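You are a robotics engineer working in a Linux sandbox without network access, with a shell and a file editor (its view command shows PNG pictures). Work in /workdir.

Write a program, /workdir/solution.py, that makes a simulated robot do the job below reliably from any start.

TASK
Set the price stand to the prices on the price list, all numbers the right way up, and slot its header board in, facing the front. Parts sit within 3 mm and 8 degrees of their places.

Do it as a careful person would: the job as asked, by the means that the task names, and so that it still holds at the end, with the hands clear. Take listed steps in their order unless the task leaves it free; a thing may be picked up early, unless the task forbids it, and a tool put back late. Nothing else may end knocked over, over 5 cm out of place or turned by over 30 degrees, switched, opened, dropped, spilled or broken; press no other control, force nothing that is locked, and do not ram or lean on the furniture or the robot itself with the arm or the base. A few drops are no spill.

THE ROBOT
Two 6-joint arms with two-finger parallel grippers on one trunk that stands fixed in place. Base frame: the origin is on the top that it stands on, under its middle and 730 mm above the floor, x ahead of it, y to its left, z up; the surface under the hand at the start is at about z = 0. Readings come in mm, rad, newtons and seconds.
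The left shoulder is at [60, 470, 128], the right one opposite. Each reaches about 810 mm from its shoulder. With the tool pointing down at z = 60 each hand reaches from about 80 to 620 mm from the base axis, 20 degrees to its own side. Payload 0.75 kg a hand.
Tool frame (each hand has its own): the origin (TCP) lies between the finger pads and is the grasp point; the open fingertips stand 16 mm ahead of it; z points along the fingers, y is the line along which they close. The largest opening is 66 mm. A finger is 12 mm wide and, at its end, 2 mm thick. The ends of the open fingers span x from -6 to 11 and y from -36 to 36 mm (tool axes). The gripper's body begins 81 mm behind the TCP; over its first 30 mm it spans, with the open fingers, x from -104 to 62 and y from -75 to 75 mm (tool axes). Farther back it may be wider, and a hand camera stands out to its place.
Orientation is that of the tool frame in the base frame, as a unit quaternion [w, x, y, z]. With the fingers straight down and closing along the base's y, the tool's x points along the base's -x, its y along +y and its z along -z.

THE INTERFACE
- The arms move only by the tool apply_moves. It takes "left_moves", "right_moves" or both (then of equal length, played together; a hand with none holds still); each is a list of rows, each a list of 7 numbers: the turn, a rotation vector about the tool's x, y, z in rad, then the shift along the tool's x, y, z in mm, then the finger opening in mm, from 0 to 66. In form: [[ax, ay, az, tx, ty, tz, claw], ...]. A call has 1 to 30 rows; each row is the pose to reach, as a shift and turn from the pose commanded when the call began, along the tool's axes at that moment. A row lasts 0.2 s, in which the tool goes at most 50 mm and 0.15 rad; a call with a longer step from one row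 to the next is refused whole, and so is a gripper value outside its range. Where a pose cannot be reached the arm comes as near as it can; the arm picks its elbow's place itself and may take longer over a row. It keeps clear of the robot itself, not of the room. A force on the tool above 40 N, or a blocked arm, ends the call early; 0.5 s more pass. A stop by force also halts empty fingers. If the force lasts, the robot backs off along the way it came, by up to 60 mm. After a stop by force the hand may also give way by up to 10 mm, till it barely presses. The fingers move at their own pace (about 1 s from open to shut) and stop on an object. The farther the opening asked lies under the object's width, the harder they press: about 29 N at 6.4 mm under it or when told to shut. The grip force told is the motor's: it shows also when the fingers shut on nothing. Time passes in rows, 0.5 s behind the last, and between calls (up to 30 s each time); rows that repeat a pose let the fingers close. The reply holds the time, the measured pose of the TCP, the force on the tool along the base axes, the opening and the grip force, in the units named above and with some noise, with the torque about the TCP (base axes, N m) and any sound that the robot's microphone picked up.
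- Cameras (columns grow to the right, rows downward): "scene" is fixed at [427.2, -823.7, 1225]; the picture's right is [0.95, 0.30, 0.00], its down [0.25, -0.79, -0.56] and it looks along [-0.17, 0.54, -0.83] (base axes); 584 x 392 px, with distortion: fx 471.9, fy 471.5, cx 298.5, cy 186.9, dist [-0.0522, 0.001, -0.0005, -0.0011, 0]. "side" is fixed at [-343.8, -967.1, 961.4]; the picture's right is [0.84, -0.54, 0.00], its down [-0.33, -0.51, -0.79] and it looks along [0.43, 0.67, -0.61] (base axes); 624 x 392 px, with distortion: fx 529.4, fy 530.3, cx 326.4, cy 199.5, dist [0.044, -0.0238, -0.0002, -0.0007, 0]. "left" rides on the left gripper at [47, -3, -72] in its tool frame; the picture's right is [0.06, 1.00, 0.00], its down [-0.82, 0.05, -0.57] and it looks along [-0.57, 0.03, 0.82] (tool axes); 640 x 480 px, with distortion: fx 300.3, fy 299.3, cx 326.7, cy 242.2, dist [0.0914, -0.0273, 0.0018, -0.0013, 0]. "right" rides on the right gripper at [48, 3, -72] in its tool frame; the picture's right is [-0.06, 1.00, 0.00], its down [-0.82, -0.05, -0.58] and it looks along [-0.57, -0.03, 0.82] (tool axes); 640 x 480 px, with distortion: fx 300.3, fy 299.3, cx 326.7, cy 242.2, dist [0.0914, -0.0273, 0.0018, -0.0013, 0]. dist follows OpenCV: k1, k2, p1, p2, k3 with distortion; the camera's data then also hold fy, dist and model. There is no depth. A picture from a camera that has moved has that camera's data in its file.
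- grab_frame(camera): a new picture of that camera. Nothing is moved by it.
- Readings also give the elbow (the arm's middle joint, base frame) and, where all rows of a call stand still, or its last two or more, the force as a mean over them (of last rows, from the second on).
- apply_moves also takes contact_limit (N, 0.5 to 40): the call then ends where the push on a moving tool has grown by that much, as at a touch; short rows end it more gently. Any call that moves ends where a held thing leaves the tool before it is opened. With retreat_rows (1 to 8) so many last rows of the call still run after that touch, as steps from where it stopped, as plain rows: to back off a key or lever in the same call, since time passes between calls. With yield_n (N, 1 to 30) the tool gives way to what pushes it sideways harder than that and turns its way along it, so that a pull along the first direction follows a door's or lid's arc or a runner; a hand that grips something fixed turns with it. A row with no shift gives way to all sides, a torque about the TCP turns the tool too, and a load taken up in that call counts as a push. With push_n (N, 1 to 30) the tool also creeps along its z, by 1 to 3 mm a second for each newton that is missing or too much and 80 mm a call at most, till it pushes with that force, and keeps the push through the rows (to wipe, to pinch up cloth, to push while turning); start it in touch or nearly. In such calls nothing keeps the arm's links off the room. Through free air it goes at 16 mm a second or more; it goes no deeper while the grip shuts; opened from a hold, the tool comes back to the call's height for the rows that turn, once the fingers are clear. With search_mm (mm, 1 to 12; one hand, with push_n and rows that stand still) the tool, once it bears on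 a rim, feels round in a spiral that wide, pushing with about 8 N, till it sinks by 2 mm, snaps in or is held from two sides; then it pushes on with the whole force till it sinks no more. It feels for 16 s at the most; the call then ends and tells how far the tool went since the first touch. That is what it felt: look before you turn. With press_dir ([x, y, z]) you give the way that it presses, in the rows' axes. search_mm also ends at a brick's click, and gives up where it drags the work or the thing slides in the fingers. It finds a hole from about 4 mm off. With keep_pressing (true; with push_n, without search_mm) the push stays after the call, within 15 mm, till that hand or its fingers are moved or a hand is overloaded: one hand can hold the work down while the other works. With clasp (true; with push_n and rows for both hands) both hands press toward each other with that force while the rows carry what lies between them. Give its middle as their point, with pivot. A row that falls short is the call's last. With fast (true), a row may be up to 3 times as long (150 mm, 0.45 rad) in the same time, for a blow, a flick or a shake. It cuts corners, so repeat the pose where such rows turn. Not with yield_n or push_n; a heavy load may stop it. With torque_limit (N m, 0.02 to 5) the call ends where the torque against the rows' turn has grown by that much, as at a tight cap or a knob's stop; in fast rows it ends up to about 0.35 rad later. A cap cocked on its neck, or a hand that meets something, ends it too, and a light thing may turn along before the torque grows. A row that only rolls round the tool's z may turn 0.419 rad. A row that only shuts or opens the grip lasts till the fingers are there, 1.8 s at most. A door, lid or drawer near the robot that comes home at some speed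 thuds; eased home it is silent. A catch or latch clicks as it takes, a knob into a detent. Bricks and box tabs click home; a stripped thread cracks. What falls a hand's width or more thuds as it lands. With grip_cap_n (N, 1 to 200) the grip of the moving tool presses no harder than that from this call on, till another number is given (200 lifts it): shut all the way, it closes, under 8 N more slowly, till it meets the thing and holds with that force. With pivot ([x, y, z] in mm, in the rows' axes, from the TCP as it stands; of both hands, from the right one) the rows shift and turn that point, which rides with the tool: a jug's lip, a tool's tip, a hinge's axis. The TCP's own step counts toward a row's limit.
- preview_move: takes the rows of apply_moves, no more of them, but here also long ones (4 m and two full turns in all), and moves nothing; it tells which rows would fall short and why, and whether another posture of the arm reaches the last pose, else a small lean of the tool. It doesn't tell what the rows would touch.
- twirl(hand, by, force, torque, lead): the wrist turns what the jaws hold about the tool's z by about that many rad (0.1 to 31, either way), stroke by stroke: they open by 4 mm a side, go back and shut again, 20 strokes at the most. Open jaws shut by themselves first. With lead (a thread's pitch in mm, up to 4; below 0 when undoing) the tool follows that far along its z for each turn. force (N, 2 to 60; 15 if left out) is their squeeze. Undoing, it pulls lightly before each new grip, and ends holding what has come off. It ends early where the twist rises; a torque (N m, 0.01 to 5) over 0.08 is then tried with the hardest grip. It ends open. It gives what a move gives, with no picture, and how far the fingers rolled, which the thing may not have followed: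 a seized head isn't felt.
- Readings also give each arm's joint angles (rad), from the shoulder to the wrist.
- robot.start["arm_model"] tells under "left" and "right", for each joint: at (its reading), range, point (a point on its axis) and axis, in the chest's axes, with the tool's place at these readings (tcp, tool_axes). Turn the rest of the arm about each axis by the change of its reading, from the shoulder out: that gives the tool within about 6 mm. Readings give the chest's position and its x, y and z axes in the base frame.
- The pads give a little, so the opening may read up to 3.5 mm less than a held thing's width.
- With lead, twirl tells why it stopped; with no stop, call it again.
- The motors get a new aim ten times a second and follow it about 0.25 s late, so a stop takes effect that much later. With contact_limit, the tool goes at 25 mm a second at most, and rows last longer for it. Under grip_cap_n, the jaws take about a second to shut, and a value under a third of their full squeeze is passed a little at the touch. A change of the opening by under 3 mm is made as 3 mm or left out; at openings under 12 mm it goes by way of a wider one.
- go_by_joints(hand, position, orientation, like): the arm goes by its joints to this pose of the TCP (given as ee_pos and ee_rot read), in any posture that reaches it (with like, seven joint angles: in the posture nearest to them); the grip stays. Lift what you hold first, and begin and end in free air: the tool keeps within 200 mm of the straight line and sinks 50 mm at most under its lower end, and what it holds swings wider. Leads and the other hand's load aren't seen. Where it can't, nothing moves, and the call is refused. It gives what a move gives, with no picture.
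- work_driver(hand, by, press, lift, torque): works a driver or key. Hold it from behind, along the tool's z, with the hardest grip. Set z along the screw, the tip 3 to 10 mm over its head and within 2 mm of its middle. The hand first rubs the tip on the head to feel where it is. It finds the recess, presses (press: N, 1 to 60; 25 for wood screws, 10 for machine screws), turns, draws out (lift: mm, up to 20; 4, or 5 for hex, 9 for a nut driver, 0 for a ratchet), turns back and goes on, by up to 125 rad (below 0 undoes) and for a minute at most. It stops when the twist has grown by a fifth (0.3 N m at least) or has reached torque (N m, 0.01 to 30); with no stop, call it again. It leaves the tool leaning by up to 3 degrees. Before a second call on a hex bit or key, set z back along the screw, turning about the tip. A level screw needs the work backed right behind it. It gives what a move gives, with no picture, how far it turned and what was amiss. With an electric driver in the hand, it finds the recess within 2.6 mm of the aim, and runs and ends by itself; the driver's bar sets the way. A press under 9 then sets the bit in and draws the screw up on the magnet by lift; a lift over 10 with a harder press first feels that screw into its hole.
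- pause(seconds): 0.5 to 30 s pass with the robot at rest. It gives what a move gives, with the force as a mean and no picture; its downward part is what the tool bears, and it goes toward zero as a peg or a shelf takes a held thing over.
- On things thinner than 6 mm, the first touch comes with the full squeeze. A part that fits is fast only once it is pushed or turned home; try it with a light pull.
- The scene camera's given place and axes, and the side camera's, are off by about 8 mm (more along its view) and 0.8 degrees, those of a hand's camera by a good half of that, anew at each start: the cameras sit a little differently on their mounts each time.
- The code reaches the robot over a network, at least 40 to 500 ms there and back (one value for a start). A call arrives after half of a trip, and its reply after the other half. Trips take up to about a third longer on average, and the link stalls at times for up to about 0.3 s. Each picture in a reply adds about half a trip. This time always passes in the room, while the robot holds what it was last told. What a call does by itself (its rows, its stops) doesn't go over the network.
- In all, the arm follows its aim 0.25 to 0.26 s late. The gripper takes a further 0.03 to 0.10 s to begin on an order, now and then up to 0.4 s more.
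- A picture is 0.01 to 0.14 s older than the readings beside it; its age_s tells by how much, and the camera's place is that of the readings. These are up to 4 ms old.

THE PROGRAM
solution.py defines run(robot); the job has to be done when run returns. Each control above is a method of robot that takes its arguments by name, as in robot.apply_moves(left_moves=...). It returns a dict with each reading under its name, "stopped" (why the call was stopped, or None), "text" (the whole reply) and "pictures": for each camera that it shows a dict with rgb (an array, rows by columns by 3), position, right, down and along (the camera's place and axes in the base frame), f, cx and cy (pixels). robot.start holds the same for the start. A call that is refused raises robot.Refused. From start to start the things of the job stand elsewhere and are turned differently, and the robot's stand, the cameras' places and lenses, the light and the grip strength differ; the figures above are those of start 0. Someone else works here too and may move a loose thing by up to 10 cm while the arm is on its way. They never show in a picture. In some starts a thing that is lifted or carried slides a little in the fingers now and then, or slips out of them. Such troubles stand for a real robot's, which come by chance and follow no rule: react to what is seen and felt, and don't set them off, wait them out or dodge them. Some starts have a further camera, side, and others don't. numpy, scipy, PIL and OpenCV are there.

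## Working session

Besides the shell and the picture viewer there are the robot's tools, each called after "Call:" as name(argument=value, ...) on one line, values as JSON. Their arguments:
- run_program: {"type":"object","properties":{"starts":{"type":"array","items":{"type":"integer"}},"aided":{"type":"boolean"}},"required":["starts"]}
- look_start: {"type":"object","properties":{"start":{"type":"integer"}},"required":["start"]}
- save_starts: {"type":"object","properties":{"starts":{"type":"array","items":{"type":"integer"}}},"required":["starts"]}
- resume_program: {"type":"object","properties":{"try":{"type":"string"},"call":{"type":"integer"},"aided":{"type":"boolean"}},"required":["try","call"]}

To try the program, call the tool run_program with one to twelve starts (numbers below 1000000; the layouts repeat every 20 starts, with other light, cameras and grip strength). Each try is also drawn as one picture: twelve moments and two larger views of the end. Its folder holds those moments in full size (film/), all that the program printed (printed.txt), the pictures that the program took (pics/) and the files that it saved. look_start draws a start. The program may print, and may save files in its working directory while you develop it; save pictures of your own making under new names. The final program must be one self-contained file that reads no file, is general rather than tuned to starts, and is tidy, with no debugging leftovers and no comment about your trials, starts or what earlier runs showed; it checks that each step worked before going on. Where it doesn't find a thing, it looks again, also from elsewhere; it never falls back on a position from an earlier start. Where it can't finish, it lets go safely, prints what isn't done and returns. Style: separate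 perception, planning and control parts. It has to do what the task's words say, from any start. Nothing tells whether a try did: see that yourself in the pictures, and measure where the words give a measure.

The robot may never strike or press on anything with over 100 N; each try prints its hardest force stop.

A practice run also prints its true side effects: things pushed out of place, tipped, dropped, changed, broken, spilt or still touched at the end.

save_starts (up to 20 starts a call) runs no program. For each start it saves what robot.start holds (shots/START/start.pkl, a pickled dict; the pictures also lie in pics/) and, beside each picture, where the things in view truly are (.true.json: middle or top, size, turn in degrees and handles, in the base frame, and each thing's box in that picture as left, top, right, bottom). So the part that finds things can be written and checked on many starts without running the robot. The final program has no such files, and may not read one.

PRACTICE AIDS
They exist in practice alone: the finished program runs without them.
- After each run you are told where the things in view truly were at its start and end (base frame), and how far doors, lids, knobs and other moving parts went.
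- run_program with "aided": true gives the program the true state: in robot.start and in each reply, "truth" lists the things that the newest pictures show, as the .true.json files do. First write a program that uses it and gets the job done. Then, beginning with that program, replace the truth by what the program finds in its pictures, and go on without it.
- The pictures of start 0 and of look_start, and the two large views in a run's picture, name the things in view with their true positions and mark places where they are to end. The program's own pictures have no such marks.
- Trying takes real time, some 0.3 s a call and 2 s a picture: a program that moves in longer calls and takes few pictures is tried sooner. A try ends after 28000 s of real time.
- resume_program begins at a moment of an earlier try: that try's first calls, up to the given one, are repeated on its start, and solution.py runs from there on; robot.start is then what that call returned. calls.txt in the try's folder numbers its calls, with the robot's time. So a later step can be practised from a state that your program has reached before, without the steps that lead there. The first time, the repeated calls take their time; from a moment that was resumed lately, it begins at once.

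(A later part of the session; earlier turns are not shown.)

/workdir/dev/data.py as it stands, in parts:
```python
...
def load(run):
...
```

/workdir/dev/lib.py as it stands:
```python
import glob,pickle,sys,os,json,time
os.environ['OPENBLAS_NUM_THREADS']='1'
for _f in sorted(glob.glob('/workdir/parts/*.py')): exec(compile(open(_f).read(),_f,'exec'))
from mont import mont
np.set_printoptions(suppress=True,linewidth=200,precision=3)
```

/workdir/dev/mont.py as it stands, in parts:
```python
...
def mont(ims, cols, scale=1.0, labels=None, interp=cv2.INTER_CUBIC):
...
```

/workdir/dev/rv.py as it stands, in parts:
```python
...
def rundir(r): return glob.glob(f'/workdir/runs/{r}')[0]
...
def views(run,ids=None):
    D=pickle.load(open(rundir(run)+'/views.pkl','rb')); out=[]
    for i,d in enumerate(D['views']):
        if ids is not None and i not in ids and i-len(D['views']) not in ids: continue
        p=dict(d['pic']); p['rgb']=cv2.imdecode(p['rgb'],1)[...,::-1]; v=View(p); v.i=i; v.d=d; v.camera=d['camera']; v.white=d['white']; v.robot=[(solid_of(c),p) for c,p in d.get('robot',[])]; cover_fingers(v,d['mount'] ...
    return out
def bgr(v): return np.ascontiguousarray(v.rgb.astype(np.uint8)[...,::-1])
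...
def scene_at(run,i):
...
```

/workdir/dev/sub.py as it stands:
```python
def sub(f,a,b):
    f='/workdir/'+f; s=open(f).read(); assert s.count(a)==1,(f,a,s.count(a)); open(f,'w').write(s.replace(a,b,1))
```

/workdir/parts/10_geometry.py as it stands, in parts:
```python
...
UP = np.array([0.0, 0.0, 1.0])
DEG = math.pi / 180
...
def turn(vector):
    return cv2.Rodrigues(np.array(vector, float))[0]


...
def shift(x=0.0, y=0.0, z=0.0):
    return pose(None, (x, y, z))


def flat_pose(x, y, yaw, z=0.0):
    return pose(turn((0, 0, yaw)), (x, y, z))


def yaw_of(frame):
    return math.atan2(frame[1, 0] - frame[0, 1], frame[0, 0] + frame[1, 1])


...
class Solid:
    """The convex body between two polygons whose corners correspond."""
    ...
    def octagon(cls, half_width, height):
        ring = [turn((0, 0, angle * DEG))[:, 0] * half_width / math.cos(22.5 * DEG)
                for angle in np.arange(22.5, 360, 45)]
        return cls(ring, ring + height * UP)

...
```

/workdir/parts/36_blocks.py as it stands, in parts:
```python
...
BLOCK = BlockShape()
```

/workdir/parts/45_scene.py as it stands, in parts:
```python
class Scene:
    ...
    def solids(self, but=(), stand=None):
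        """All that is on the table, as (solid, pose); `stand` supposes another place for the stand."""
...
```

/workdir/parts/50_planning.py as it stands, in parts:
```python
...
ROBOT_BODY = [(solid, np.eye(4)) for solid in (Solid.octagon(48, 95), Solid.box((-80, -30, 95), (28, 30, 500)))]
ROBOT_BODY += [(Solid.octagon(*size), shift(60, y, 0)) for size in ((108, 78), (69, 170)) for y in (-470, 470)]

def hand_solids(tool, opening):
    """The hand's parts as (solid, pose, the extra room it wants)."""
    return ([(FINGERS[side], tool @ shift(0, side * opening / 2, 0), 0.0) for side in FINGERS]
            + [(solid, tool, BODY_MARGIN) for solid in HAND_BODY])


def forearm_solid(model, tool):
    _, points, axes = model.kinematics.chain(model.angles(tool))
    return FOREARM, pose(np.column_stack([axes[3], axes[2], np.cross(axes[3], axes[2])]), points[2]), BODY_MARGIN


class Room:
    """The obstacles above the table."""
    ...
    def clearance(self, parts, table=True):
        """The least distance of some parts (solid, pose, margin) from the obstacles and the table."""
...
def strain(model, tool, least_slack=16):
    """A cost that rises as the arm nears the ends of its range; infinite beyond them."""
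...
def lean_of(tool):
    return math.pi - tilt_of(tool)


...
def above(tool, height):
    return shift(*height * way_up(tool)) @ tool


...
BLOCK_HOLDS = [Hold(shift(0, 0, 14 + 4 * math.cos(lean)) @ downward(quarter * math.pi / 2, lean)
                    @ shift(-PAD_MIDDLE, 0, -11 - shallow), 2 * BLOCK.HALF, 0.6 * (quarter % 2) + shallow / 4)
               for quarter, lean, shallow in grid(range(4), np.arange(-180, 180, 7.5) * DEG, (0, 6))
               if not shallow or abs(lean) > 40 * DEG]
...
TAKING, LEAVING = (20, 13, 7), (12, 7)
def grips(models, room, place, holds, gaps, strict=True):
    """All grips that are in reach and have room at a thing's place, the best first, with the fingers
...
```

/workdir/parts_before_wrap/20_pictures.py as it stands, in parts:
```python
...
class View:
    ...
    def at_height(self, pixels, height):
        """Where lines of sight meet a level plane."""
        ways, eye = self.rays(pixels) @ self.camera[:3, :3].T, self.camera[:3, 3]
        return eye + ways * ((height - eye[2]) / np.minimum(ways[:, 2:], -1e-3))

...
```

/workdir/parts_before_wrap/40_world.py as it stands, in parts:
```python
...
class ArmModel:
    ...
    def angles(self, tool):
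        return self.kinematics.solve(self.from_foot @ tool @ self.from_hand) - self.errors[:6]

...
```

Call:
run_program(starts=[900], aided=true)

```text
start 900: the program ran to its end; ended at 698 s after 318 calls; force stops 0; side effects: none; picture: runs/036_start900/film.png
truly, at the start (base frame, mm): price stand middle [329.0, -97.0, 28.0], turned -78.0 degrees; number two block middle [184.0, -419.0, 16.0], turned -116.0 degrees; number seven block middle [298.0, -343.0, 16.0], turned 0.0 degrees; number zero block middle [335.0, -399.0, 16.0], turned -75.0 degrees; number three block middle [402.0, 139.0, 16.0], turned -47.0 degrees; number two block middle [151.0, -19.0, 16.0], turned 171.0 degrees; number zero block middle [130.0, -197.0, 16.0], turned 35.0 degrees; number eight block middle [393.0, 73.0, 16.0], turned -100.0 degrees; number six block middle [281.0, 70.0, 16.0], turned 38.0 degrees; number zero block middle [109.0, 132.0, 16.0], turned 12.0 degrees; number one block middle [170.0, -329.0, 16.0], turned 18.0 degrees; number zero block middle [455.0, 97.0, 16.0], turned -162.0 degrees; number eight block middle [223.0, -277.0, 16.0], turned -74.0 degrees; number zero block middle [362.0, -324.0, 16.0], turned -123.0 degrees; header board middle [449.0, -383.0, 39.0], turned -95.0 degrees; matcha bonbon middle [356.0, -511.0, 14.0], turned -90.0 degrees
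truly, at the end (base frame, mm): price stand middle [329.0, -98.0, 28.0], turned -78.0 degrees; number two block middle [302.0, -144.0, 34.0], turned -78.0 degrees; number seven block middle [254.0, -154.0, 25.0], turned -78.0 degrees; number zero block middle [389.0, -93.0, 52.0], turned -78.0 degrees; number three block middle [295.0, -113.0, 34.0], turned -78.0 degrees; number two block middle [248.0, -124.0, 25.0], turned -77.0 degrees; number zero block middle [402.0, -153.0, 52.0], turned -78.0 degrees; number eight block middle [342.0, -103.0, 43.0], turned -78.0 degrees; number six block middle [348.0, -134.0, 43.0], turned -77.0 degrees; number zero block middle [308.0, -174.0, 34.0], turned -78.0 degrees; number one block middle [383.0, -63.0, 52.0], turned -78.0 degrees; number zero block middle [355.0, -163.0, 43.0], turned -78.0 degrees; number eight block middle [395.0, -123.0, 52.0], turned -78.0 degrees; number zero block middle [261.0, -184.0, 25.0], turned -78.0 degrees; header board middle [423.0, -78.0, 75.0], turned -78.0 degrees; white bonbon middle [300.0, -511.0, 14.0], turned -81.0 degrees
```

```bash
cd /workdir && grep -n "<2 P(18" runs/036_start900/log.txt | cut -c1-260 | head; grep -n '!!!' runs/036_start900/log.txt | head; n=$(grep -n "> take <2 P(18" runs/036_start900/log.txt | head -1 | cut -d: -f1); sed -n "$n,$((n+16))p" runs/036_start900/log.txt | cut -c1-220; tail -5 runs/035_start900/calls.txt | cut -c1-200
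```

```text
397 1025.0 s pause
398 1026.9 s apply_moves
399 1027.8 s go_by_joints
400 1029.0 s pause
401 1031.5 s apply_movessed: -e expression #1, char 1: unknown command: ','
```

```bash
cd /workdir && grep -n "choose" runs/036_start900/log.txt | cut -c1-260; tail -2 runs/036_start900/log.txt
```

```text
48: 30   61.7 < choose = [<3 P(402.4,136.3,-0.0 yaw-47.1 tilt0.0)> [1 2] T(G(L P(-2.0,0.0,28.8 yaw180.0 tilt157.5) o42.0 c0.48) o29.0 c1.90 via None)] cpu2.3
81: 51  112.8 < choose = [<8 P(392.9,70.0,-0.0 yaw-100.4 tilt0.0)> [2 2] T(G(L P(-3.4,0.0,28.2 yaw180.0 tilt150.0) o42.0 c0.81) o29.0 c2.13 via None)] cpu1.6
119: 77  163.2 < choose = [<8 P(218.1,-280.2,-0.0 yaw-74.4 tilt0.0)> [3 1] T(G(R P(2.4,0.0,29.0 yaw180.0 tilt180.0) o42.0 c0.04) o29.0 c0.41 via None)] cpu1.7
148: 96  208.0 < choose = [<0 P(329.5,-403.8,-0.0 yaw-75.8 tilt0.0)> [3 2] T(G(R P(2.4,0.0,29.0 yaw180.0 tilt180.0) o42.0 c0.04) o29.0 c0.41 via None)] cpu1.6
176:112  242.9 < choose = [<0 P(127.0,-199.8,-0.0 yaw34.5 tilt0.0)> [3 0] T(G(R P(2.4,0.0,29.0 yaw180.0 tilt180.0) o42.0 c0.04) o29.0 c0.41 via None)] cpu1.5
204:128  277.0 < choose = [<1 P(164.9,-332.5,-0.0 yaw16.8 tilt0.0)> [3 3] T(G(R P(2.4,0.0,29.0 yaw180.0 tilt180.0) o42.0 c0.04) o29.0 c0.42 via None)] cpu1.4
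232:144  311.8 < choose = [<7 P(293.2,-347.1,0.0 yaw-0.9 tilt0.0)> [0 1] T(G(R P(2.4,0.0,29.0 yaw180.0 tilt180.0) o42.0 c0.04) o29.0 c0.39 via None)] cpu1.2
260:160  345.8 < choose = [<2 P(148.6,-20.8,-0.0 yaw170.7 tilt0.0)> [0 2] T(G(R P(-2.4,0.0,29.0 yaw-0.0 tilt180.0) o42.0 c0.04) o29.0 c0.39 via None)] cpu1.0
288:176  378.5 < choose = [<0 P(357.8,-327.7,-0.1 yaw-123.2 tilt0.0)> [0 0] T(G(R P(-2.4,0.0,29.0 yaw-0.0 tilt180.0) o42.0 c0.04) o29.0 c0.39 via None)] 
316:192  409.8 < choose = [<6 P(280.3,67.6,-0.1 yaw37.4 tilt0.0)> [2 1] T(G(R P(-3.8,0.0,28.6 yaw-0.0 tilt172.5) o42.0 c0.39) o29.0 c0.80 via None)] 
344:208  443.8 < choose = [<0 P(107.9,130.6,-0.0 yaw11.6 tilt0.0)> [1 0] T(G(R P(-0.0,-0.5,29.1 yaw-90.0 tilt165.0) o42.0 c1.10) o34.0 c2.02 via None)] 
372:224  478.4 < choose = [<0 P(454.6,92.6,-0.0 yaw-163.3 tilt0.0)> [2 0] T(G(L P(3.8,0.0,28.6 yaw180.0 tilt172.5) o42.0 c0.11) o34.0 c0.83 via P(216.0,32.0,0.0 yaw-45.0 tilt0.0))] 
395:239  514.8 < choose = [<0 P(216.0,31.8,-0.0 yaw-45.4 tilt0.0)> [2 0] T(G(R P(2.4,0.0,29.0 yaw180.0 tilt180.0) o42.0 c0.04) o29.0 c0.39 via None)] 
424:257  557.1 < choose = [<2 P(178.3,-422.3,-0.0 yaw-116.3 tilt0.0)> [1 1] T(G(R P(-13.7,0.0,27.2 yaw-0.0 tilt135.0) o29.0 c4.24) o34.0 c7.95 via P(216.0,-384.0,0.0 yaw180.0 tilt0.0))] 
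446:271  588.1 < choose = [<2 P(215.6,-384.6,0.0 yaw-179.9 tilt0.0)> [1 1] T(G(R P(-2.4,0.0,29.0 yaw-0.0 tilt180.0) o42.0 c0.04) o29.0 c0.39 via None)] 
534:291  627.5 < choose = None 
318  697.9 . follow l P(285.0,400.0,210.0 yaw90.0 tilt180.0) err [-1.9, 1.0, -0.0] 0.32 F [2.0, -3.0, 0.0] w 65.70
318  697.9 END cpu 63.86 rss 255
```

```bash
cd /workdir && sed -n 424,446p runs/036_start900/log.txt | cut -c1-200; cat > dev/t_near.py <<'P'
from rv import *
run='036_start900'
D=pickle.load(open(rundir(run)+'/views.pkl','rb'))
i=max(k for k,d in enumerate(D['views']) if d['call']<=257)
S,M,d=scene_at(run,i); m=M['right']
print('pic',i,'limits',m.kinematics.limits.round(2).tolist(),m.kinematics.upper,m.kinematics.fore,m.kinematics.hand)
for s in M: print(s,M[s].errors)
th=[t for t in S.blocks if t.kind==2][0]; print(th.place[:3,3])
room=Room(S.solids([th]))
for h in BLOCK_HOLDS:
    tool=th.place@h.tool
    if lean_of(tool)>68*DEG or abs(tool[2,1])>.7: continue
    a=m.angles(tool)
    parts=hand_solids(tool,h.width+7)
    c=[round(room.clearance([p]),1) for p in parts]
    if min(c)>-15: print(f'yaw{yaw_of(tool)/DEG:5.0f} lean{lean_of(tool)/DEG:4.0f} z',tool[:3,2].round(2),'strain',round(strain(m,tool),2),round(strain(m,above(tool,50),8),2),a.round(2),np.array(c),round(room.clearance([forearm_solid(m,tool)])))
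V=views(run,[i+1,i+2,0,5])
cv2.imwrite('/workdir/v/a.png',mont([bgr(v) for v in V],2,1.0,[v.i for v in V]))
P
cd dev && python3 t_near.py
```

```text
257  557.1 < choose = [<2 P(178.3,-422.3,-0.0 yaw-116.3 tilt0.0)> [1 1] T(G(R P(-13.7,0.0,27.2 yaw-0.0 tilt135.0) o29.0 c4.24) o34.0 c7.95 via P(216.0,-384.0,0.0 yaw180.0 tilt0.0))] 
257  557.1 > take <2 P(178.3,-422.3,-0.0 yaw-116.3 tilt0.0)> G(R P(-13.7,0.0,27.2 yaw-0.0 tilt135.0) o29.0 c4.24)
258  564.8   . follow r P(184.4,-410.0,71.2 yaw-116.3 tilt135.0) err [2.5, -0.3, -0.9] 0.35 F [0.0, 1.0, 4.0] w 41.80
259  564.8   PIC 51 right
259  564.8     sees 2 slip [0.0, 0.1, 0.0] [0.2, 0.1, 0.3]
260  567.4   . follow r P(184.4,-410.0,57.2 yaw-116.2 tilt135.1) err [0.3, 1.4, -0.7] 0.22 F [2.0, 0.0, 2.0] w 28.90
261  569.1   . steer r P(184.4,-410.0,47.2 yaw-116.2 tilt135.1) err [0.7, -0.3, 0.1] 0.67 F [-0.0, 2.0, 3.0] w 28.90
262  570.9   . steer r P(184.4,-410.0,27.2 yaw-116.2 tilt135.1) err [-0.4, -0.3, 0.2] 0.51 F [2.0, 1.0, 4.0] w 28.90
264  574.6   . follow r P(183.9,-410.4,52.3 yaw-116.1 tilt135.4) err [0.6, 1.6, 0.7] 0.52 F [-0.0, -2.0, -5.0] w 20.90
264  574.6 < take = None 
264  574.6 > set_down right P(216.0,-384.0,0.0 yaw180.0 tilt0.0)
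265  579.7   . follow r P(229.1,-384.1,67.2 yaw-179.9 tilt135.2) err [1.5, -0.4, -0.6] 0.30 F [1.0, 1.0, 3.0] w 20.90
266  579.7     PIC 52 right
266  579.7       sees  slip [0.0, 0.0, 0.0] [0.0, 0.0, 0.0]
266  579.7       block track 2 Fit(65/68 P(-1.6,-13.3,111.5 yaw-92.6 tilt169.8)) [-0.4, 0.3, 0.2, -0.1, -0.2, 0.4] 0.98
266  579.7   < measure_load right = True P(-9.7,0.2,28.2 yaw-0.1 tilt134.9) 
267  582.2   . follow r P(229.2,-384.0,33.8 yaw179.6 tilt134.9) err [2.5, 0.8, -1.3] 0.25 F [2.0, 0.0, 2.0] w 20.90
268  583.9   . steer r P(229.2,-384.0,26.3 yaw179.6 tilt134.9) err [0.2, -0.3, 1.0] 0.19 F [4.0, 2.0, 7.0] w 20.90
270  588.1   . follow r P(227.8,-384.8,70.3 yaw180.0 tilt135.1) err [1.3, 0.1, 0.2] 0.11 F [-1.0, 0.0, -6.0] w 33.80
271  588.1   PIC 53 right
271  588.1     sees 2 slip [-0.1, 0.2, -0.1] [-0.0, -0.0, 0.0]
271  588.1 < set_down = None 
271  588.1 < choose = [<2 P(215.6,-384.6,0.0 yaw-179.9 tilt0.0)> [1 1] T(G(R P(-2.4,0.0,29.0 yaw-0.0 tilt180.0) o42.0 c0.04) o29.0 c0.39 via None)] 
pic 50 limits [[-3.05, 3.05], [-3.19, -0.15], [-0.16, 2.91], [-3.05, 3.05], [-1.83, 2.2], [-3.05, 3.05]] 305.8442414040193 300.0334314705613 [  0.065   0.038 199.729]
right [ 0.  0. -0. -0.  0.  0.  0. -0.  0.  0. -0.  0.  0.  0.  0.  0. -0. -0.]
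left [ 0. -0.  0.  0. -0.  0. -0. -0. -0.  0.  0. -0.  0.  0. -0. -0.  0. -0.]
[ 178.28  -422.304   -0.001]
yaw -116 lean  67 z [-0.41 -0.83 -0.38] strain inf 0.64 [ 0.83 -0.93  2.08 -0.26  1.59  3.03] [  3.1  11.3  17.4 -14.3  25.   18.1] 25
yaw -116 lean  60 z [-0.38 -0.78 -0.5 ] strain inf 0.55 [ 0.81 -1.04  2.15 -0.26  1.49  3.01] [-2.5  9.2 25.  -2.8 25.  25. ] 25
yaw -116 lean  60 z [-0.38 -0.78 -0.5 ] strain inf 0.54 [ 0.82 -1.04  2.13 -0.25  1.51  3.01] [ 2.5 12.2 25.   0.2 25.  25. ] 25
yaw -116 lean  52 z [-0.35 -0.71 -0.61] strain inf 0.44 [ 0.8  -1.15  2.2  -0.25  1.42  2.99] [-2.6  9.4 17.5 11.1 25.  25. ] 25
yaw -116 lean  52 z [-0.35 -0.71 -0.61] strain inf 0.44 [ 0.8  -1.15  2.18 -0.25  1.44  2.98] [ 1.9 13.1 23.1 14.8 25.  25. ] 25
yaw -116 lean  45 z [-0.31 -0.63 -0.71] strain 0.51 0.33 [ 0.77 -1.26  2.26 -0.24  1.34  2.96] [-2.7  9.8  9.3 25.  25.  25. ] 25
yaw -116 lean  45 z [-0.31 -0.63 -0.71] strain 0.5 0.33 [ 0.78 -1.27  2.24 -0.24  1.36  2.95] [ 1.3 14.  13.4 25.  25.  25. ] 25
yaw -116 lean  37 z [-0.27 -0.55 -0.79] strain 0.37 0.22 [ 0.75 -1.37  2.31 -0.23  1.26  2.92] [-2.6 10.2  7.7 25.  13.  25. ] 25
yaw -116 lean  30 z [-0.22 -0.45 -0.87] strain 0.22 0.11 [ 0.71 -1.49  2.37 -0.21  1.18  2.87] [-2.5 10.6  6.8 25.  -1.3 25. ] 25
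yaw -116 lean  22 z [-0.17 -0.34 -0.92] strain 0.08 0.02 [ 0.66 -1.61  2.43 -0.19  1.11  2.8 ] [-6.  11.2  6.6 25.  -8.8 25. ] 25
yaw  -26 lean  15 z [-0.23  0.11 -0.97] strain 0 0 [ 0.13 -1.71  2.49  0.17  1.02  0.49] [-12.5  11.7   3.   14.9  25.   17.5] 25
yaw  -26 lean  22 z [-0.34  0.17 -0.92] strain 0 0 [ 0.06 -1.6   2.43  0.21  1.09  0.38] [-8.1 11.2  4.1 18.  25.  25. ] 25
yaw  -26 lean  30 z [-0.45  0.22 -0.87] strain 0 0 [-0.   -1.48  2.38  0.24  1.17  0.31] [-3.2 10.6  3.7 16.3 25.  25. ] 25
yaw  -26 lean  37 z [-0.55  0.27 -0.79] strain 0 0 [-0.04 -1.37  2.32  0.26  1.24  0.25] [-3.4 10.2  4.4 18.9 25.  25. ] 25
yaw  -26 lean  45 z [-0.63  0.31 -0.71] strain 0 0 [-0.08 -1.25  2.27  0.28  1.32  0.21] [-3.5  9.8  5.8 22.5 12.4 25. ] 25
yaw  -26 lean  45 z [-0.63  0.31 -0.71] strain 0 0 [-0.08 -1.26  2.25  0.27  1.34  0.21] [ 0.3 14.  10.  25.  16.6 25. ] 25
yaw  -26 lean  52 z [-0.71  0.35 -0.61] strain 0 0 [-0.1  -1.14  2.21  0.29  1.39  0.17] [-3.4  9.4  9.3 25.  -6.7 25. ] 25
yaw  -26 lean  52 z [-0.71  0.35 -0.61] strain 0 0 [-0.11 -1.15  2.2   0.28  1.41  0.17] [ 0.9 13.1 14.3 25.  -3.1 25. ] 25
yaw   64 lean   7 z [-0.06 -0.12 -0.99] strain 0 0 [ 0.52 -1.82  2.54 -0.09  0.96 -0.54] [ 12.4 -14.7   1.4   6.6  25.    5.9] 25
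yaw   64 lean  15 z [-0.11 -0.23 -0.97] strain 0 0 [ 0.6  -1.7   2.48 -0.15  1.03 -0.42] [ 11.7 -10.5   6.8  12.   25.   19.8] 25
yaw   64 lean  22 z [-0.17 -0.34 -0.92] strain 0 0 [ 0.67 -1.58  2.42 -0.19  1.1  -0.33] [11.2 -4.7  7.4 13.7 25.  25. ] 25
yaw   64 lean  30 z [-0.22 -0.45 -0.87] strain 0 0 [ 0.71 -1.47  2.36 -0.21  1.18 -0.27] [10.6 -2.5  8.4 17.6 25.  25. ] 25
yaw   64 lean  37 z [-0.27 -0.55 -0.79] strain 0 0 [ 0.75 -1.35  2.3  -0.23  1.25 -0.22] [10.2 -2.6 10.  19.6 23.1 25. ] 25
yaw   64 lean  45 z [-0.31 -0.63 -0.71] strain 0 0 [ 0.78 -1.24  2.25 -0.24  1.33 -0.18] [ 9.8 -2.7 12.5 23.   5.5 25. ] 25
yaw   64 lean  45 z [-0.31 -0.63 -0.71] strain 0 0 [ 0.78 -1.25  2.23 -0.23  1.35 -0.18] [14.   1.3 16.5 25.   8.3 25. ] 25
yaw   64 lean  52 z [-0.35 -0.71 -0.61] strain 0 0 [ 0.8  -1.13  2.19 -0.25  1.41 -0.15] [ 9.4 -2.6 17.5 25.  -6.7 25. ] 25
yaw   64 lean  52 z [-0.35 -0.71 -0.61] strain 0 0 [ 0.81 -1.13  2.17 -0.24  1.43 -0.16] [13.1  1.9 25.  25.  -4.  25. ] 25
yaw  154 lean  67 z [-0.83  0.41 -0.38] strain inf 0.56 [-0.14 -0.94  2.1   0.3   1.57 -3.01] [ 11.3   2.   17.4 -14.3  25.   18.1] 20
yaw  154 lean  60 z [-0.78  0.38 -0.5 ] strain inf 0.46 [-0.12 -1.05  2.17  0.3   1.48 -2.99] [ 9.2 -3.2 13.5 -2.8 25.  25. ] 25
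yaw  154 lean  60 z [-0.78  0.38 -0.5 ] strain inf 0.45 [-0.12 -1.05  2.15  0.29  1.5  -2.99] [12.2  1.4 19.5  0.2 25.  25. ] 25
yaw  154 lean  52 z [-0.71  0.35 -0.61] strain 0.56 0.34 [-0.1  -1.16  2.22  0.29  1.4  -2.97] [ 9.4 -3.4  7.4 11.1 25.  25. ] 25
yaw  154 lean  52 z [-0.71  0.35 -0.61] strain 0.54 0.34 [-0.1  -1.17  2.21  0.28  1.42 -2.96] [13.1  0.9 11.7 14.7 25.  25. ] 25
yaw  154 lean  45 z [-0.63  0.31 -0.71] strain 0.42 0.23 [-0.07 -1.27  2.28  0.28  1.32 -2.93] [ 9.8 -3.5  4.5 25.  25.  25. ] 25
yaw  154 lean  45 z [-0.63  0.31 -0.71] strain 0.41 0.23 [-0.08 -1.28  2.26  0.27  1.35 -2.93] [14.   0.3  8.3 25.  25.  25. ] 25
yaw  154 lean  37 z [-0.55  0.27 -0.79] strain 0.27 0.12 [-0.04 -1.39  2.33  0.27  1.25 -2.88] [10.2 -3.4  2.6 25.  12.2 25. ] 25
yaw  154 lean  30 z [-0.45  0.22 -0.87] strain 0.12 0.03 [ 0.01 -1.5   2.39  0.25  1.17 -2.83] [10.6 -3.7  2.1 25.   1.6 25. ] 25
yaw  154 lean  22 z [-0.34  0.17 -0.92] strain 0.02 0 [ 0.07 -1.62  2.44  0.22  1.1  -2.75] [11.2 -9.5  3.  25.  -5.3 25. ] 25
yaw  154 lean  15 z [-0.23  0.11 -0.97] strain 0 0 [ 0.15 -1.73  2.5   0.17  1.03 -2.64] [ 11.7 -13.8  -1.2  25.  -11.1  12.7] 25
```

View /workdir/v/a.png

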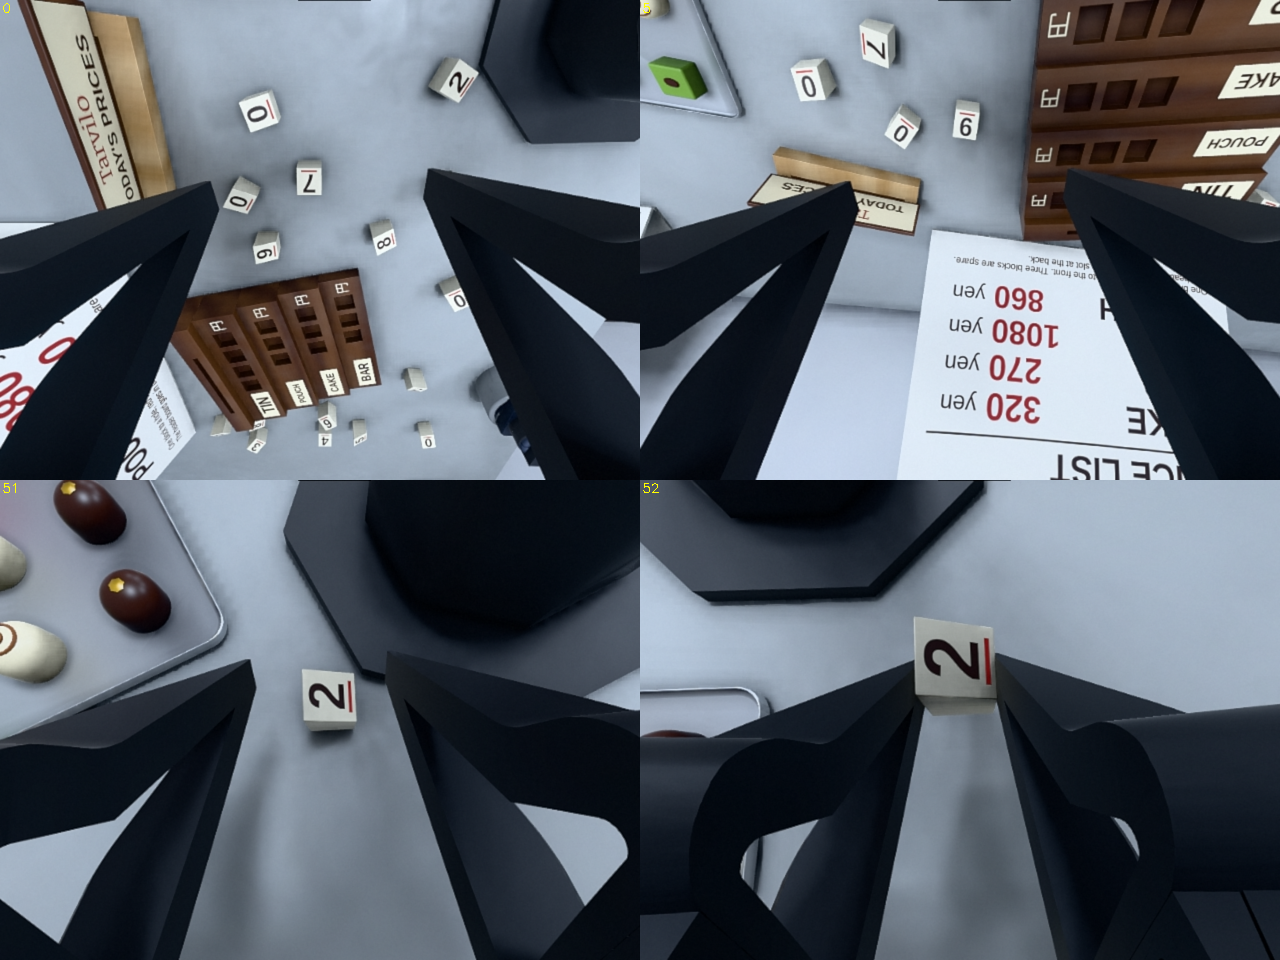

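```bash
cd /workdir/dev && sed -n 140,150p ../parts/10_geometry.py && cat > t_foot.py <<'P'
from rv import *
run='036_start900'
V={v.i:v for v in views(run,[0,51,52])}
for i,px in ((0,(529,141)),(0,(482,78)),(51,(285,55)),(51,(366,192)),(52,(61,110)),(52,(232,107)),(52,(70,122)),(52,(238,118))):
    print(i,px,[ (V[i].at_height([np.array(px,float)],h)[0][:2]-(60,-470)).round().tolist() for h in (0,10,20,40,78)])
ims=[]
for f in ('../runs/036_start900/pics/000_scene.png','../runs/036_start900/pics/000_side.png'):
    ims.append(cv2.resize(cv2.imread(f),(640,420)))
fs=sorted(glob.glob('../runs/036_start900/film/*.png')); print(fs)
g=lambda im:(255*(im/255.)**0.5).astype(np.uint8)
im=cv2.imread(fs[4]); print(im.shape)
cv2.imwrite('/workdir/v/a.png',np.vstack([np.hstack([g(i) for i in ims]),np.hstack([g(cv2.resize(im,(640,480))),g(bgr(V[52]))]),np.hstack([g(bgr(V[0])),g(bgr(V[51]))])]))
P
python3 t_foot.py
```

```text
    def box(cls, low, high):
        ring = ((low[0], low[1]), (high[0], low[1]), (high[0], high[1]), (low[0], high[1]))
        return cls(*([(x, y, z) for x, y in ring] for z in (low[2], high[2])))

    @classmethod
    def octagon(cls, half_width, height):
        ring = [turn((0, 0, angle * DEG))[:, 0] * half_width / math.cos(22.5 * DEG)
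                for angle in np.arange(22.5, 360, 45)]
        return cls(ring, ring + height * UP)

    @cached_property
0 (529, 141) [[33.0, 100.0], [39.0, 97.0], [46.0, 94.0], [59.0, 89.0], [84.0, 78.0]]
0 (482, 78) [[89.0, 49.0], [94.0, 48.0], [98.0, 47.0], [108.0, 45.0], [125.0, 41.0]]
51 (285, 55) [[93.0, -52.0], [95.0, -43.0], [98.0, -34.0], [103.0, -17.0], [112.0, 15.0]]
51 (366, 192) [[93.0, 39.0], [95.0, 42.0], [98.0, 45.0], [103.0, 50.0], [112.0, 59.0]]
52 (61, 110) [[88.0, -50.0], [95.0, -41.0], [101.0, -31.0], [115.0, -12.0], [141.0, 24.0]]
52 (232, 107) [[89.0, 38.0], [96.0, 42.0], [103.0, 45.0], [116.0, 52.0], [142.0, 66.0]]
52 (70, 122) [[95.0, -45.0], [101.0, -36.0], [108.0, -27.0], [120.0, -9.0], [145.0, 26.0]]
52 (238, 118) [[96.0, 41.0], [102.0, 45.0], [108.0, 48.0], [121.0, 55.0], [145.0, 67.0]]
['../runs/036_start900/film/00_0s.png', '../runs/036_start900/film/01_31s.png', '../runs/036_start900/film/02_77s.png', '../runs/036_start900/film/03_103s.png', '../runs/036_start900/film/04_136s.png', '../runs/036_start900/film/05_173s.png', '../runs/036_start900/film/06_231s.png', '../runs/036_start900/film/07_287s.png', '../runs/036_start900/film/08_355s.png', '../runs/036_start900/film/09_440s.png', '../runs/036_start900/film/10_582s.png', '../runs/036_start900/film/11_698s.png']
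(400, 640, 3)
```

View /workdir/v/a.png

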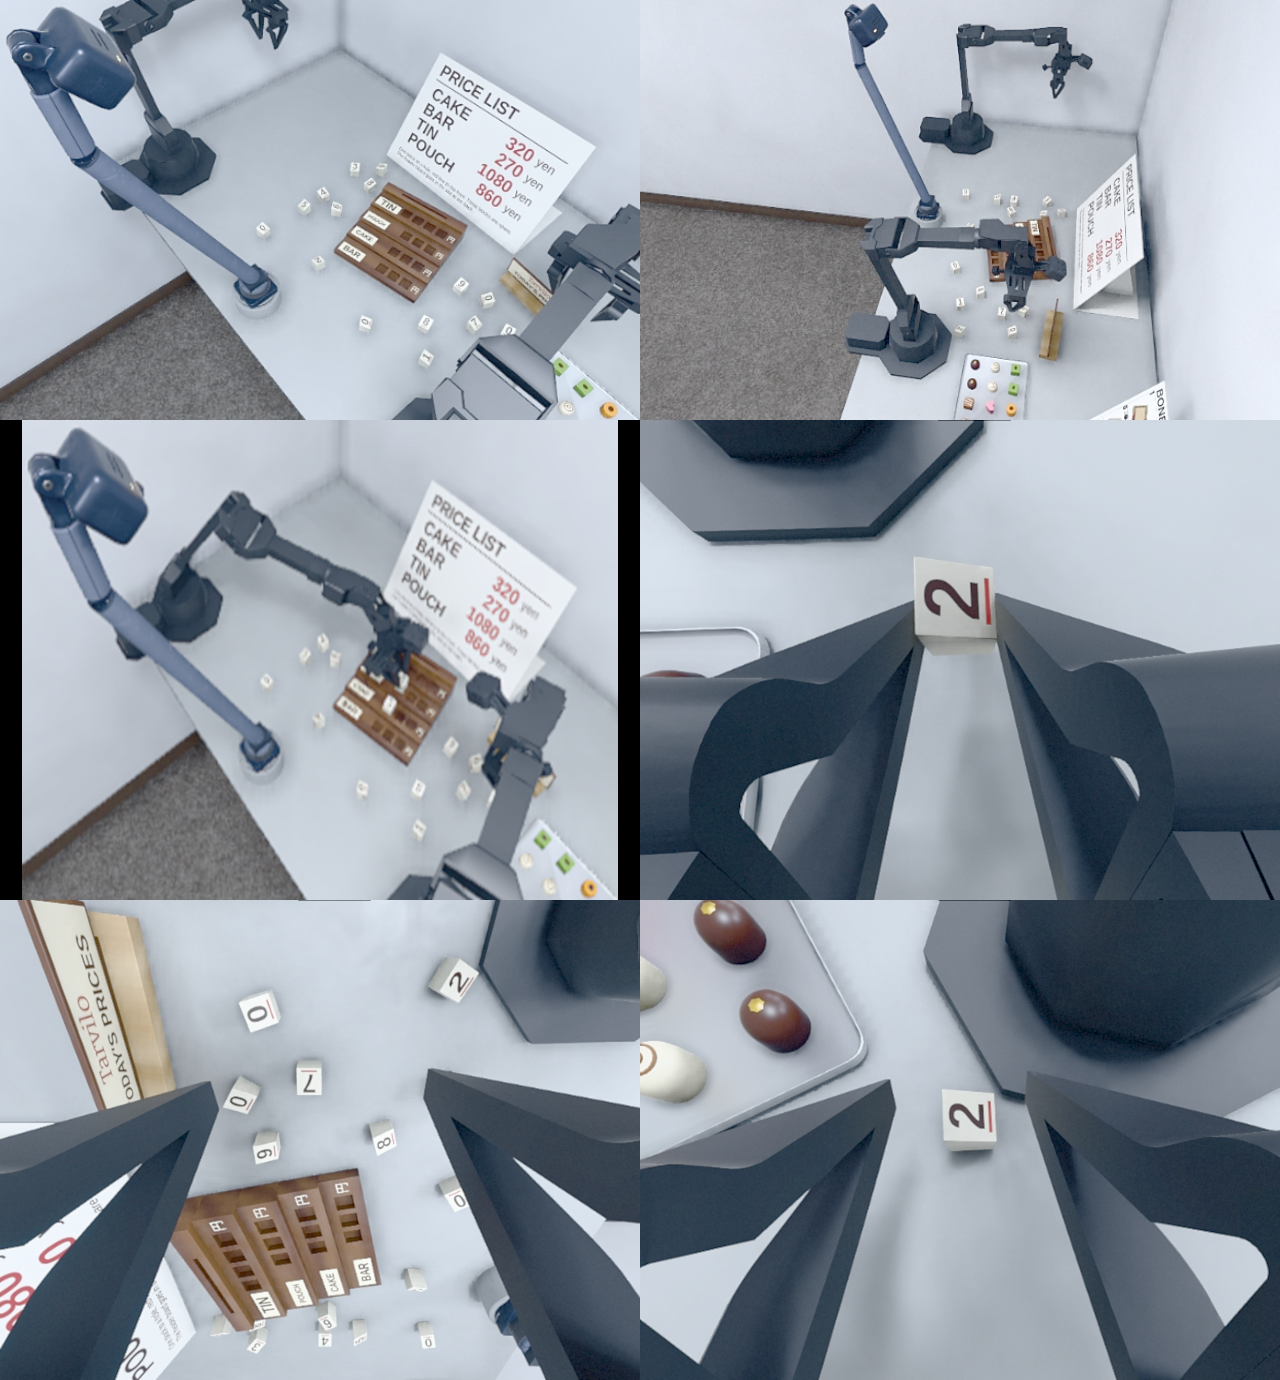

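```bash
cd /workdir/dev && ls && cat > t_map.py <<'P'
from rv import *
S,M,d=scene_at('036_start900',50)
room=Room([])
rng=np.random.default_rng(0)
ys=np.arange(-500,41,20)
print('    ',' '.join(f'{abs(y)//10:2d}' for y in ys))
for x in np.arange(60,221,15):
    row=[]
    for y in ys:
        n=k=0
        for yaw in (5,27,50,72):
            p=flat_pose(x,y,(yaw+90*rng.integers(4))*DEG)
            real=Room([(Solid.octagon(102,10),shift(60,-470,0)),(Solid.octagon(44,90),np.eye(4))],()).clearance([(BLOCK.solid,p,0)],table=False)
            if real<3 or math.hypot(x-60,y+470)<105: continue
            n+=1; k+=not grips([M['right']]+[M['left']]*bool(y>-200),room,p,BLOCK_HOLDS,TAKING[-1:])
        row.append(' #' if not n else ' .' if not k else f'{k:2d}')
    print(f'{x:4d}',' '.join(row))
P
time python3 t_map.py
python3 - <<'P'
from sub import sub
sub('parts/10_geometry.py','''    def octagon(cls, half_width, height):
        ring = [turn((0, 0, angle * DEG))[:, 0] * half_width / math.cos(22.5 * DEG)
                for angle in np.arange(22.5, 360, 45)]
        return cls(ring, ring + height * UP)
''','''    def octagon(cls, half_width, height, taper=0):
        ring = np.array([turn((0, 0, angle * DEG))[:, 0] for angle in np.arange(22.5, 360, 45)]) / math.cos(22.5 * DEG)
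        return cls(ring * half_width, ring * (half_width - taper) + height * UP)
''')
sub('parts/50_planning.py','((108, 78), (69, 170))','((108, 78, 39), (69, 170))')
P
python3 t_map.py
```

```text
an1.py
blocks.pkl
boards.pkl
calib.pkl
cams.pkl
data.py
debug.py
faces.pkl
fing.py
fing2.py
fit0.py
fit1.py
fit2.py
fit2b.py
geo.py
glyphs.py
lay.py
lg.sh
lib.py
lists.pkl
mont.py
moves.py
mv.py
nostand.py
p_b1.py
p_bdrop.py
p_board.py
p_drop.py
p_prev.py
p_resume.py
p_servo.py
p_slip.py
plot.py
probe_head.py
rect1.py
rv.py
showlog.py
sm.sh
standfit.pkl
stands.pkl
strays_dbg.txt
sub.py
t10.py
t11.py
t12.py
t13.py
t14.py
t15.py
t16.py
t17.py
t18.py
t19.py
t2.py
t20.py
t21.py
t22.py
t23.py
t24.py
t25.py
t26.py
t27.py
t28.py
t29.py
t3.py
t30.py
t31.py
t32.py
t33.py
t34.py
t35.py
t36.py
t37.py
t38.py
t39.py
t4.py
t40.py
t41.py
t42.py
t43.py
t44.py
t45.py
t46.py
t47.py
t48.py
t5.py
t50.py
t51.py
t52.py
t53.py
t54.py
t55.py
t6.py
t7.py
t8.py
t9.py
t_block.py
t_cal.py
t_cal2.py
t_foot.py
t_near.py
t_stand.py
t_world.py
templ.py
     50 48 46 44 42 40 38 36 34 32 30 28 26 24 22 20 18 16 14 12 10  8  6  4  2  0  2  4
  60  #  #  #  #  #  #  #  #  .  .  .  .  .  .  .  .  .  .  .  .  .  .  .  .  .  .  .  .
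  75  #  #  #  #  #  #  #  #  .  .  .  .  .  .  .  .  .  .  .  .  .  .  .  .  .  .  .  .
  90  #  #  #  #  #  #  #  #  .  .  .  .  .  .  .  .  .  .  .  .  .  .  .  .  .  .  .  .
 105  #  #  #  #  #  #  #  #  .  .  .  .  .  .  .  .  .  .  .  .  .  .  .  .  .  .  .  .
 120  #  #  #  #  #  #  #  .  .  .  .  .  .  .  .  .  .  .  .  .  .  .  .  .  .  .  .  .
 135  #  #  #  #  #  #  #  .  .  .  .  .  .  .  .  .  .  .  .  .  .  .  .  .  .  .  .  .
 150  #  #  #  #  #  #  .  .  .  .  .  .  .  .  .  .  .  .  .  .  .  .  .  .  .  .  .  .
 165  #  #  #  #  #  .  .  .  .  .  .  .  .  .  .  .  .  .  .  .  .  .  .  .  .  .  .  .
 180  .  .  .  .  .  .  .  .  .  .  .  .  .  .  .  .  .  .  .  .  .  .  .  .  .  .  .  .
 195  .  .  .  .  .  .  .  .  .  .  .  .  .  .  .  .  .  .  .  .  .  .  .  .  .  .  .  .
 210  .  .  .  .  .  .  .  .  .  .  .  .  .  .  .  .  .  .  .  .  .  .  .  .  .  .  .  .
     50 48 46 44 42 40 38 36 34 32 30 28 26 24 22 20 18 16 14 12 10  8  6  4  2  0  2  4
  60  #  #  #  #  #  #  #  #  .  .  .  .  .  .  .  .  .  .  .  .  .  .  .  .  .  .  .  .
  75  #  #  #  #  #  #  #  #  .  .  .  .  .  .  .  .  .  .  .  .  .  .  .  .  .  .  .  .
  90  #  #  #  #  #  #  #  #  .  .  .  .  .  .  .  .  .  .  .  .  .  .  .  .  .  .  .  .
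 105  #  #  #  #  #  #  #  #  .  .  .  .  .  .  .  .  .  .  .  .  .  .  .  .  .  .  .  .
 120  #  #  #  #  #  #  #  .  .  .  .  .  .  .  .  .  .  .  .  .  .  .  .  .  .  .  .  .
 135  #  #  #  #  #  #  #  .  .  .  .  .  .  .  .  .  .  .  .  .  .  .  .  .  .  .  .  .
 150  #  #  #  #  #  #  .  .  .  .  .  .  .  .  .  .  .  .  .  .  .  .  .  .  .  .  .  .
 165  #  #  #  #  #  .  .  .  .  .  .  .  .  .  .  .  .  .  .  .  .  .  .  .  .  .  .  .
 180  .  .  .  .  .  .  .  .  .  .  .  .  .  .  .  .  .  .  .  .  .  .  .  .  .  .  .  .
 195  .  .  .  .  .  .  .  .  .  .  .  .  .  .  .  .  .  .  .  .  .  .  .  .  .  .  .  .
 210  .  .  .  .  .  .  .  .  .  .  .  .  .  .  .  .  .  .  .  .  .  .  .  .  .  .  .  .
real	0m32.318s
user	0m31.967s
sys	0m0.104s
```

```bash
cd /workdir/dev && python3 t_near.py | awk 'NR>4' | cut -c1-170 | grep -v inf | head -30; grep -l "choose\|\.plan(" *.py; cat lay.py data.py | head -60
```

```text
yaw -116 lean  45 z [-0.31 -0.63 -0.71] strain 0.51 0.33 [ 0.77 -1.26  2.26 -0.24  1.34  2.96] [ 5.1  9.8 25.  25.  25.  25. ] 25
yaw -116 lean  45 z [-0.31 -0.63 -0.71] strain 0.5 0.33 [ 0.78 -1.27  2.24 -0.24  1.36  2.95] [10.6 14.  25.  25.  25.  25. ] 25
yaw -116 lean  37 z [-0.27 -0.55 -0.79] strain 0.37 0.22 [ 0.75 -1.37  2.31 -0.23  1.26  2.92] [ 4.9 10.2 25.  25.  13.  25. ] 25
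yaw -116 lean  30 z [-0.22 -0.45 -0.87] strain 0.22 0.11 [ 0.71 -1.49  2.37 -0.21  1.18  2.87] [ 4.8 10.6 25.  25.  -1.3 25. ] 25
yaw -116 lean  22 z [-0.17 -0.34 -0.92] strain 0.08 0.02 [ 0.66 -1.61  2.43 -0.19  1.11  2.8 ] [ 4.8 11.2 12.1 25.  -8.8 25. ] 25
yaw  -26 lean   7 z [-0.12  0.06 -0.99] strain 0 0 [ 0.23 -1.82  2.54  0.1   0.96  0.63] [ 4.2 12.4 -6.7 11.  25.   2.8] 25
yaw  -26 lean  15 z [-0.23  0.11 -0.97] strain 0 0 [ 0.13 -1.71  2.49  0.17  1.02  0.49] [ 4.1 11.7  3.  14.9 25.  17.5] 25
yaw  -26 lean  22 z [-0.34  0.17 -0.92] strain 0 0 [ 0.06 -1.6   2.43  0.21  1.09  0.38] [ 4.  11.2  7.4 16.9 25.  25. ] 25
yaw  -26 lean  30 z [-0.45  0.22 -0.87] strain 0 0 [-0.   -1.48  2.38  0.24  1.17  0.31] [ 4.1 10.6 16.2 17.  25.  25. ] 25
yaw  -26 lean  37 z [-0.55  0.27 -0.79] strain 0 0 [-0.04 -1.37  2.32  0.26  1.24  0.25] [ 4.2 10.2 25.  25.  25.  25. ] 25
yaw  -26 lean  45 z [-0.63  0.31 -0.71] strain 0 0 [-0.08 -1.25  2.27  0.28  1.32  0.21] [ 4.4  9.8 25.  25.  12.4 25. ] 25
yaw  -26 lean  45 z [-0.63  0.31 -0.71] strain 0 0 [-0.08 -1.26  2.25  0.27  1.34  0.21] [ 9.7 14.  25.  25.  16.6 25. ] 25
yaw  -26 lean  52 z [-0.71  0.35 -0.61] strain 0 0 [-0.1  -1.14  2.21  0.29  1.39  0.17] [ 4.7  9.4 25.  25.  -6.7 25. ] 25
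yaw  -26 lean  52 z [-0.71  0.35 -0.61] strain 0 0 [-0.11 -1.15  2.2   0.28  1.41  0.17] [10.2 13.1 25.  25.  -3.1 25. ] 25
yaw   55 lean   0 z [ 0.  0. -1.] strain 0.01 0 [ 0.4  -1.92  2.59  0.    0.9  -0.72] [13.   2.9 -8.6  1.5 25.  -9.6] 25
yaw   64 lean   7 z [-0.06 -0.12 -0.99] strain 0 0 [ 0.52 -1.82  2.54 -0.09  0.96 -0.54] [12.4  4.9  1.4  6.6 25.   5.9] 25
yaw   64 lean  15 z [-0.11 -0.23 -0.97] strain 0 0 [ 0.6  -1.7   2.48 -0.15  1.03 -0.42] [11.7  4.8  7.9 12.  25.  19.8] 25
yaw   64 lean  22 z [-0.17 -0.34 -0.92] strain 0 0 [ 0.67 -1.58  2.42 -0.19  1.1  -0.33] [11.2  4.8 16.9 13.7 25.  25. ] 25
yaw   64 lean  30 z [-0.22 -0.45 -0.87] strain 0 0 [ 0.71 -1.47  2.36 -0.21  1.18 -0.27] [10.6  4.8 25.  25.  25.  25. ] 25
yaw   64 lean  37 z [-0.27 -0.55 -0.79] strain 0 0 [ 0.75 -1.35  2.3  -0.23  1.25 -0.22] [10.2  4.9 25.  25.  23.1 25. ] 25
yaw   64 lean  45 z [-0.31 -0.63 -0.71] strain 0 0 [ 0.78 -1.24  2.25 -0.24  1.33 -0.18] [ 9.8  5.1 25.  25.   5.5 25. ] 25
yaw   64 lean  45 z [-0.31 -0.63 -0.71] strain 0 0 [ 0.78 -1.25  2.23 -0.23  1.35 -0.18] [14.  10.6 25.  25.   8.3 25. ] 25
yaw   64 lean  52 z [-0.35 -0.71 -0.61] strain 0 0 [ 0.8  -1.13  2.19 -0.25  1.41 -0.15] [ 9.4  5.4 25.  25.  -6.7 25. ] 25
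yaw   64 lean  52 z [-0.35 -0.71 -0.61] strain 0 0 [ 0.81 -1.13  2.17 -0.24  1.43 -0.16] [13.1 11.1 25.  25.  -4.  25. ] 25
yaw  154 lean  52 z [-0.71  0.35 -0.61] strain 0.56 0.34 [-0.1  -1.16  2.22  0.29  1.4  -2.97] [ 9.4  4.7 25.  11.1 25.  25. ] 25
yaw  154 lean  52 z [-0.71  0.35 -0.61] strain 0.54 0.34 [-0.1  -1.17  2.21  0.28  1.42 -2.96] [13.1 10.2 25.  14.7 25.  25. ] 25
yaw  154 lean  45 z [-0.63  0.31 -0.71] strain 0.42 0.23 [-0.07 -1.27  2.28  0.28  1.32 -2.93] [ 9.8  4.4 25.  25.  25.  25. ] 25
yaw  154 lean  45 z [-0.63  0.31 -0.71] strain 0.41 0.23 [-0.08 -1.28  2.26  0.27  1.35 -2.93] [14.   9.7 25.  25.  25.  25. ] 25
yaw  154 lean  37 z [-0.55  0.27 -0.79] strain 0.27 0.12 [-0.04 -1.39  2.33  0.27  1.25 -2.88] [10.2  4.2 25.  25.  12.2 25. ] 25
yaw  154 lean  30 z [-0.45  0.22 -0.87] strain 0.12 0.03 [ 0.01 -1.5   2.39  0.25  1.17 -2.83] [10.6  4.1 11.4 25.   1.6 25. ] 25
debug.py
from lib import *
W='zero one two three four five six seven eight nine'.split()
def layout(n):
    s=pickle.load(open(f'/workdir/shots/{n}/start.pkl','rb')); T={}
    for f in glob.glob(f'/workdir/shots/{n}/pics/*.true.json'):
        j=json.load(open(f))
        for t in (j if isinstance(j,list) else next(v for v in j.values() if isinstance(v,list))): T[(t['name'],tuple(t.get('centre',t.get('top'))))]=t
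    M=[]
    for side in('right','left'):
        K=Kinematics(s['arm_model'][side],s['chest position'][2]); w,x,y,z=s[side+'_ee_rot']
        M.append(ArmModel(K,inverse(pose(Rotation.from_quat([x,y,z,w]).as_matrix(),s[side+'_ee_pos']))@View(s['pictures'][side]).told))
    S=Scene(M)
    for (name,c),t in T.items():
        if name=='price stand': S.map_anew(STAND,flat_pose(*c[:2],t['yaw']*DEG))
        elif name=='header board': S.map_anew(BOARD,flat_pose(*c[:2],t['yaw']*DEG))
        elif name.startswith('number'): S.world.things.append(Thing(W.index(name.split()[1]),flat_pose(*c[:2],t['yaw']*DEG),ON_TABLE))
    return S,M,s,T
if __name__=='__main__':
    L=pickle.load(open('lists.pkl','rb')); print(type(L),list(L)[:3] if hasattr(L,'keys') else len(L))
    for n in range(20):
        S,M,s,T=layout(n)
        if n==0: print(M[0].kinematics.limits,M[0].kinematics.upper,M[0].kinematics.fore,M[0].kinematics.hand,{k[0] for k in T})
        bad=[]
        for t in S.blocks:
            g=grips(M,Room(S.solids([t])),t.place,BLOCK_HOLDS,TAKING)
            if len(g)<12 or g[0].cost>1: bad.append((t.kind,t.place[:2,3].round().tolist(),len(g),g and round(float(g[0].cost),2)))
        print(n,len(S.blocks),S.stand[:2,3],round(yaw_of(S.stand)/DEG),BOARD in S.fixtures and (S.fixtures[BOARD].place[:2,3],round(yaw_of(S.fixtures[BOARD].place)/DEG)),bad)
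from lib import *
def tool(r,h):
    w,x,y,z=r[h+'_ee_rot']; return pose(Rotation.from_quat([x,y,z,w]).as_matrix(),r[h+'_ee_pos'])
def load(run):
    L=pickle.load(open(f'/workdir/runs/{run}/log.pkl','rb')); out=[]; last=None; truth={}
    for i,(t,r) in enumerate(L):
        if 'time_s' in r: last=r
        tr=r.get('truth',[])
        for a in (tr['things'] if isinstance(tr,dict) else tr): truth[tuple(a['centre'])]=a
        if t[0]=='pic' and t[1] in('left','right'):
            v=View(r['pictures'][t[1]]); v.hand=t[1]; v.read=last; v.i=i; v.tool=tool(last,t[1]); v.w=last[t[1]+'_gripper_width']; out.append(v)
    return L[0][1],out,list(truth.values())
def tpose(a,z=0): return flat_pose(a['centre'][0],a['centre'][1],a['yaw']*DEG,z)
RUNS=[f'005_start{i}' for i in(0,4,9,14,17,18)]
def calibrated(run,ids=None):
    C=pickle.load(open('/workdir/dev/calib.pkl','rb')); s,V,tr=load(run); V=[v for v in V if not ids or v.i in ids]
    for v in V: v.camera,v.white,m=C[run,v.i]; cover_fingers(v,m,66,4)
    return V,C[run],tr
SURVEY=(8,11,14,17,20,23,64,67,70,73,76,79)
```

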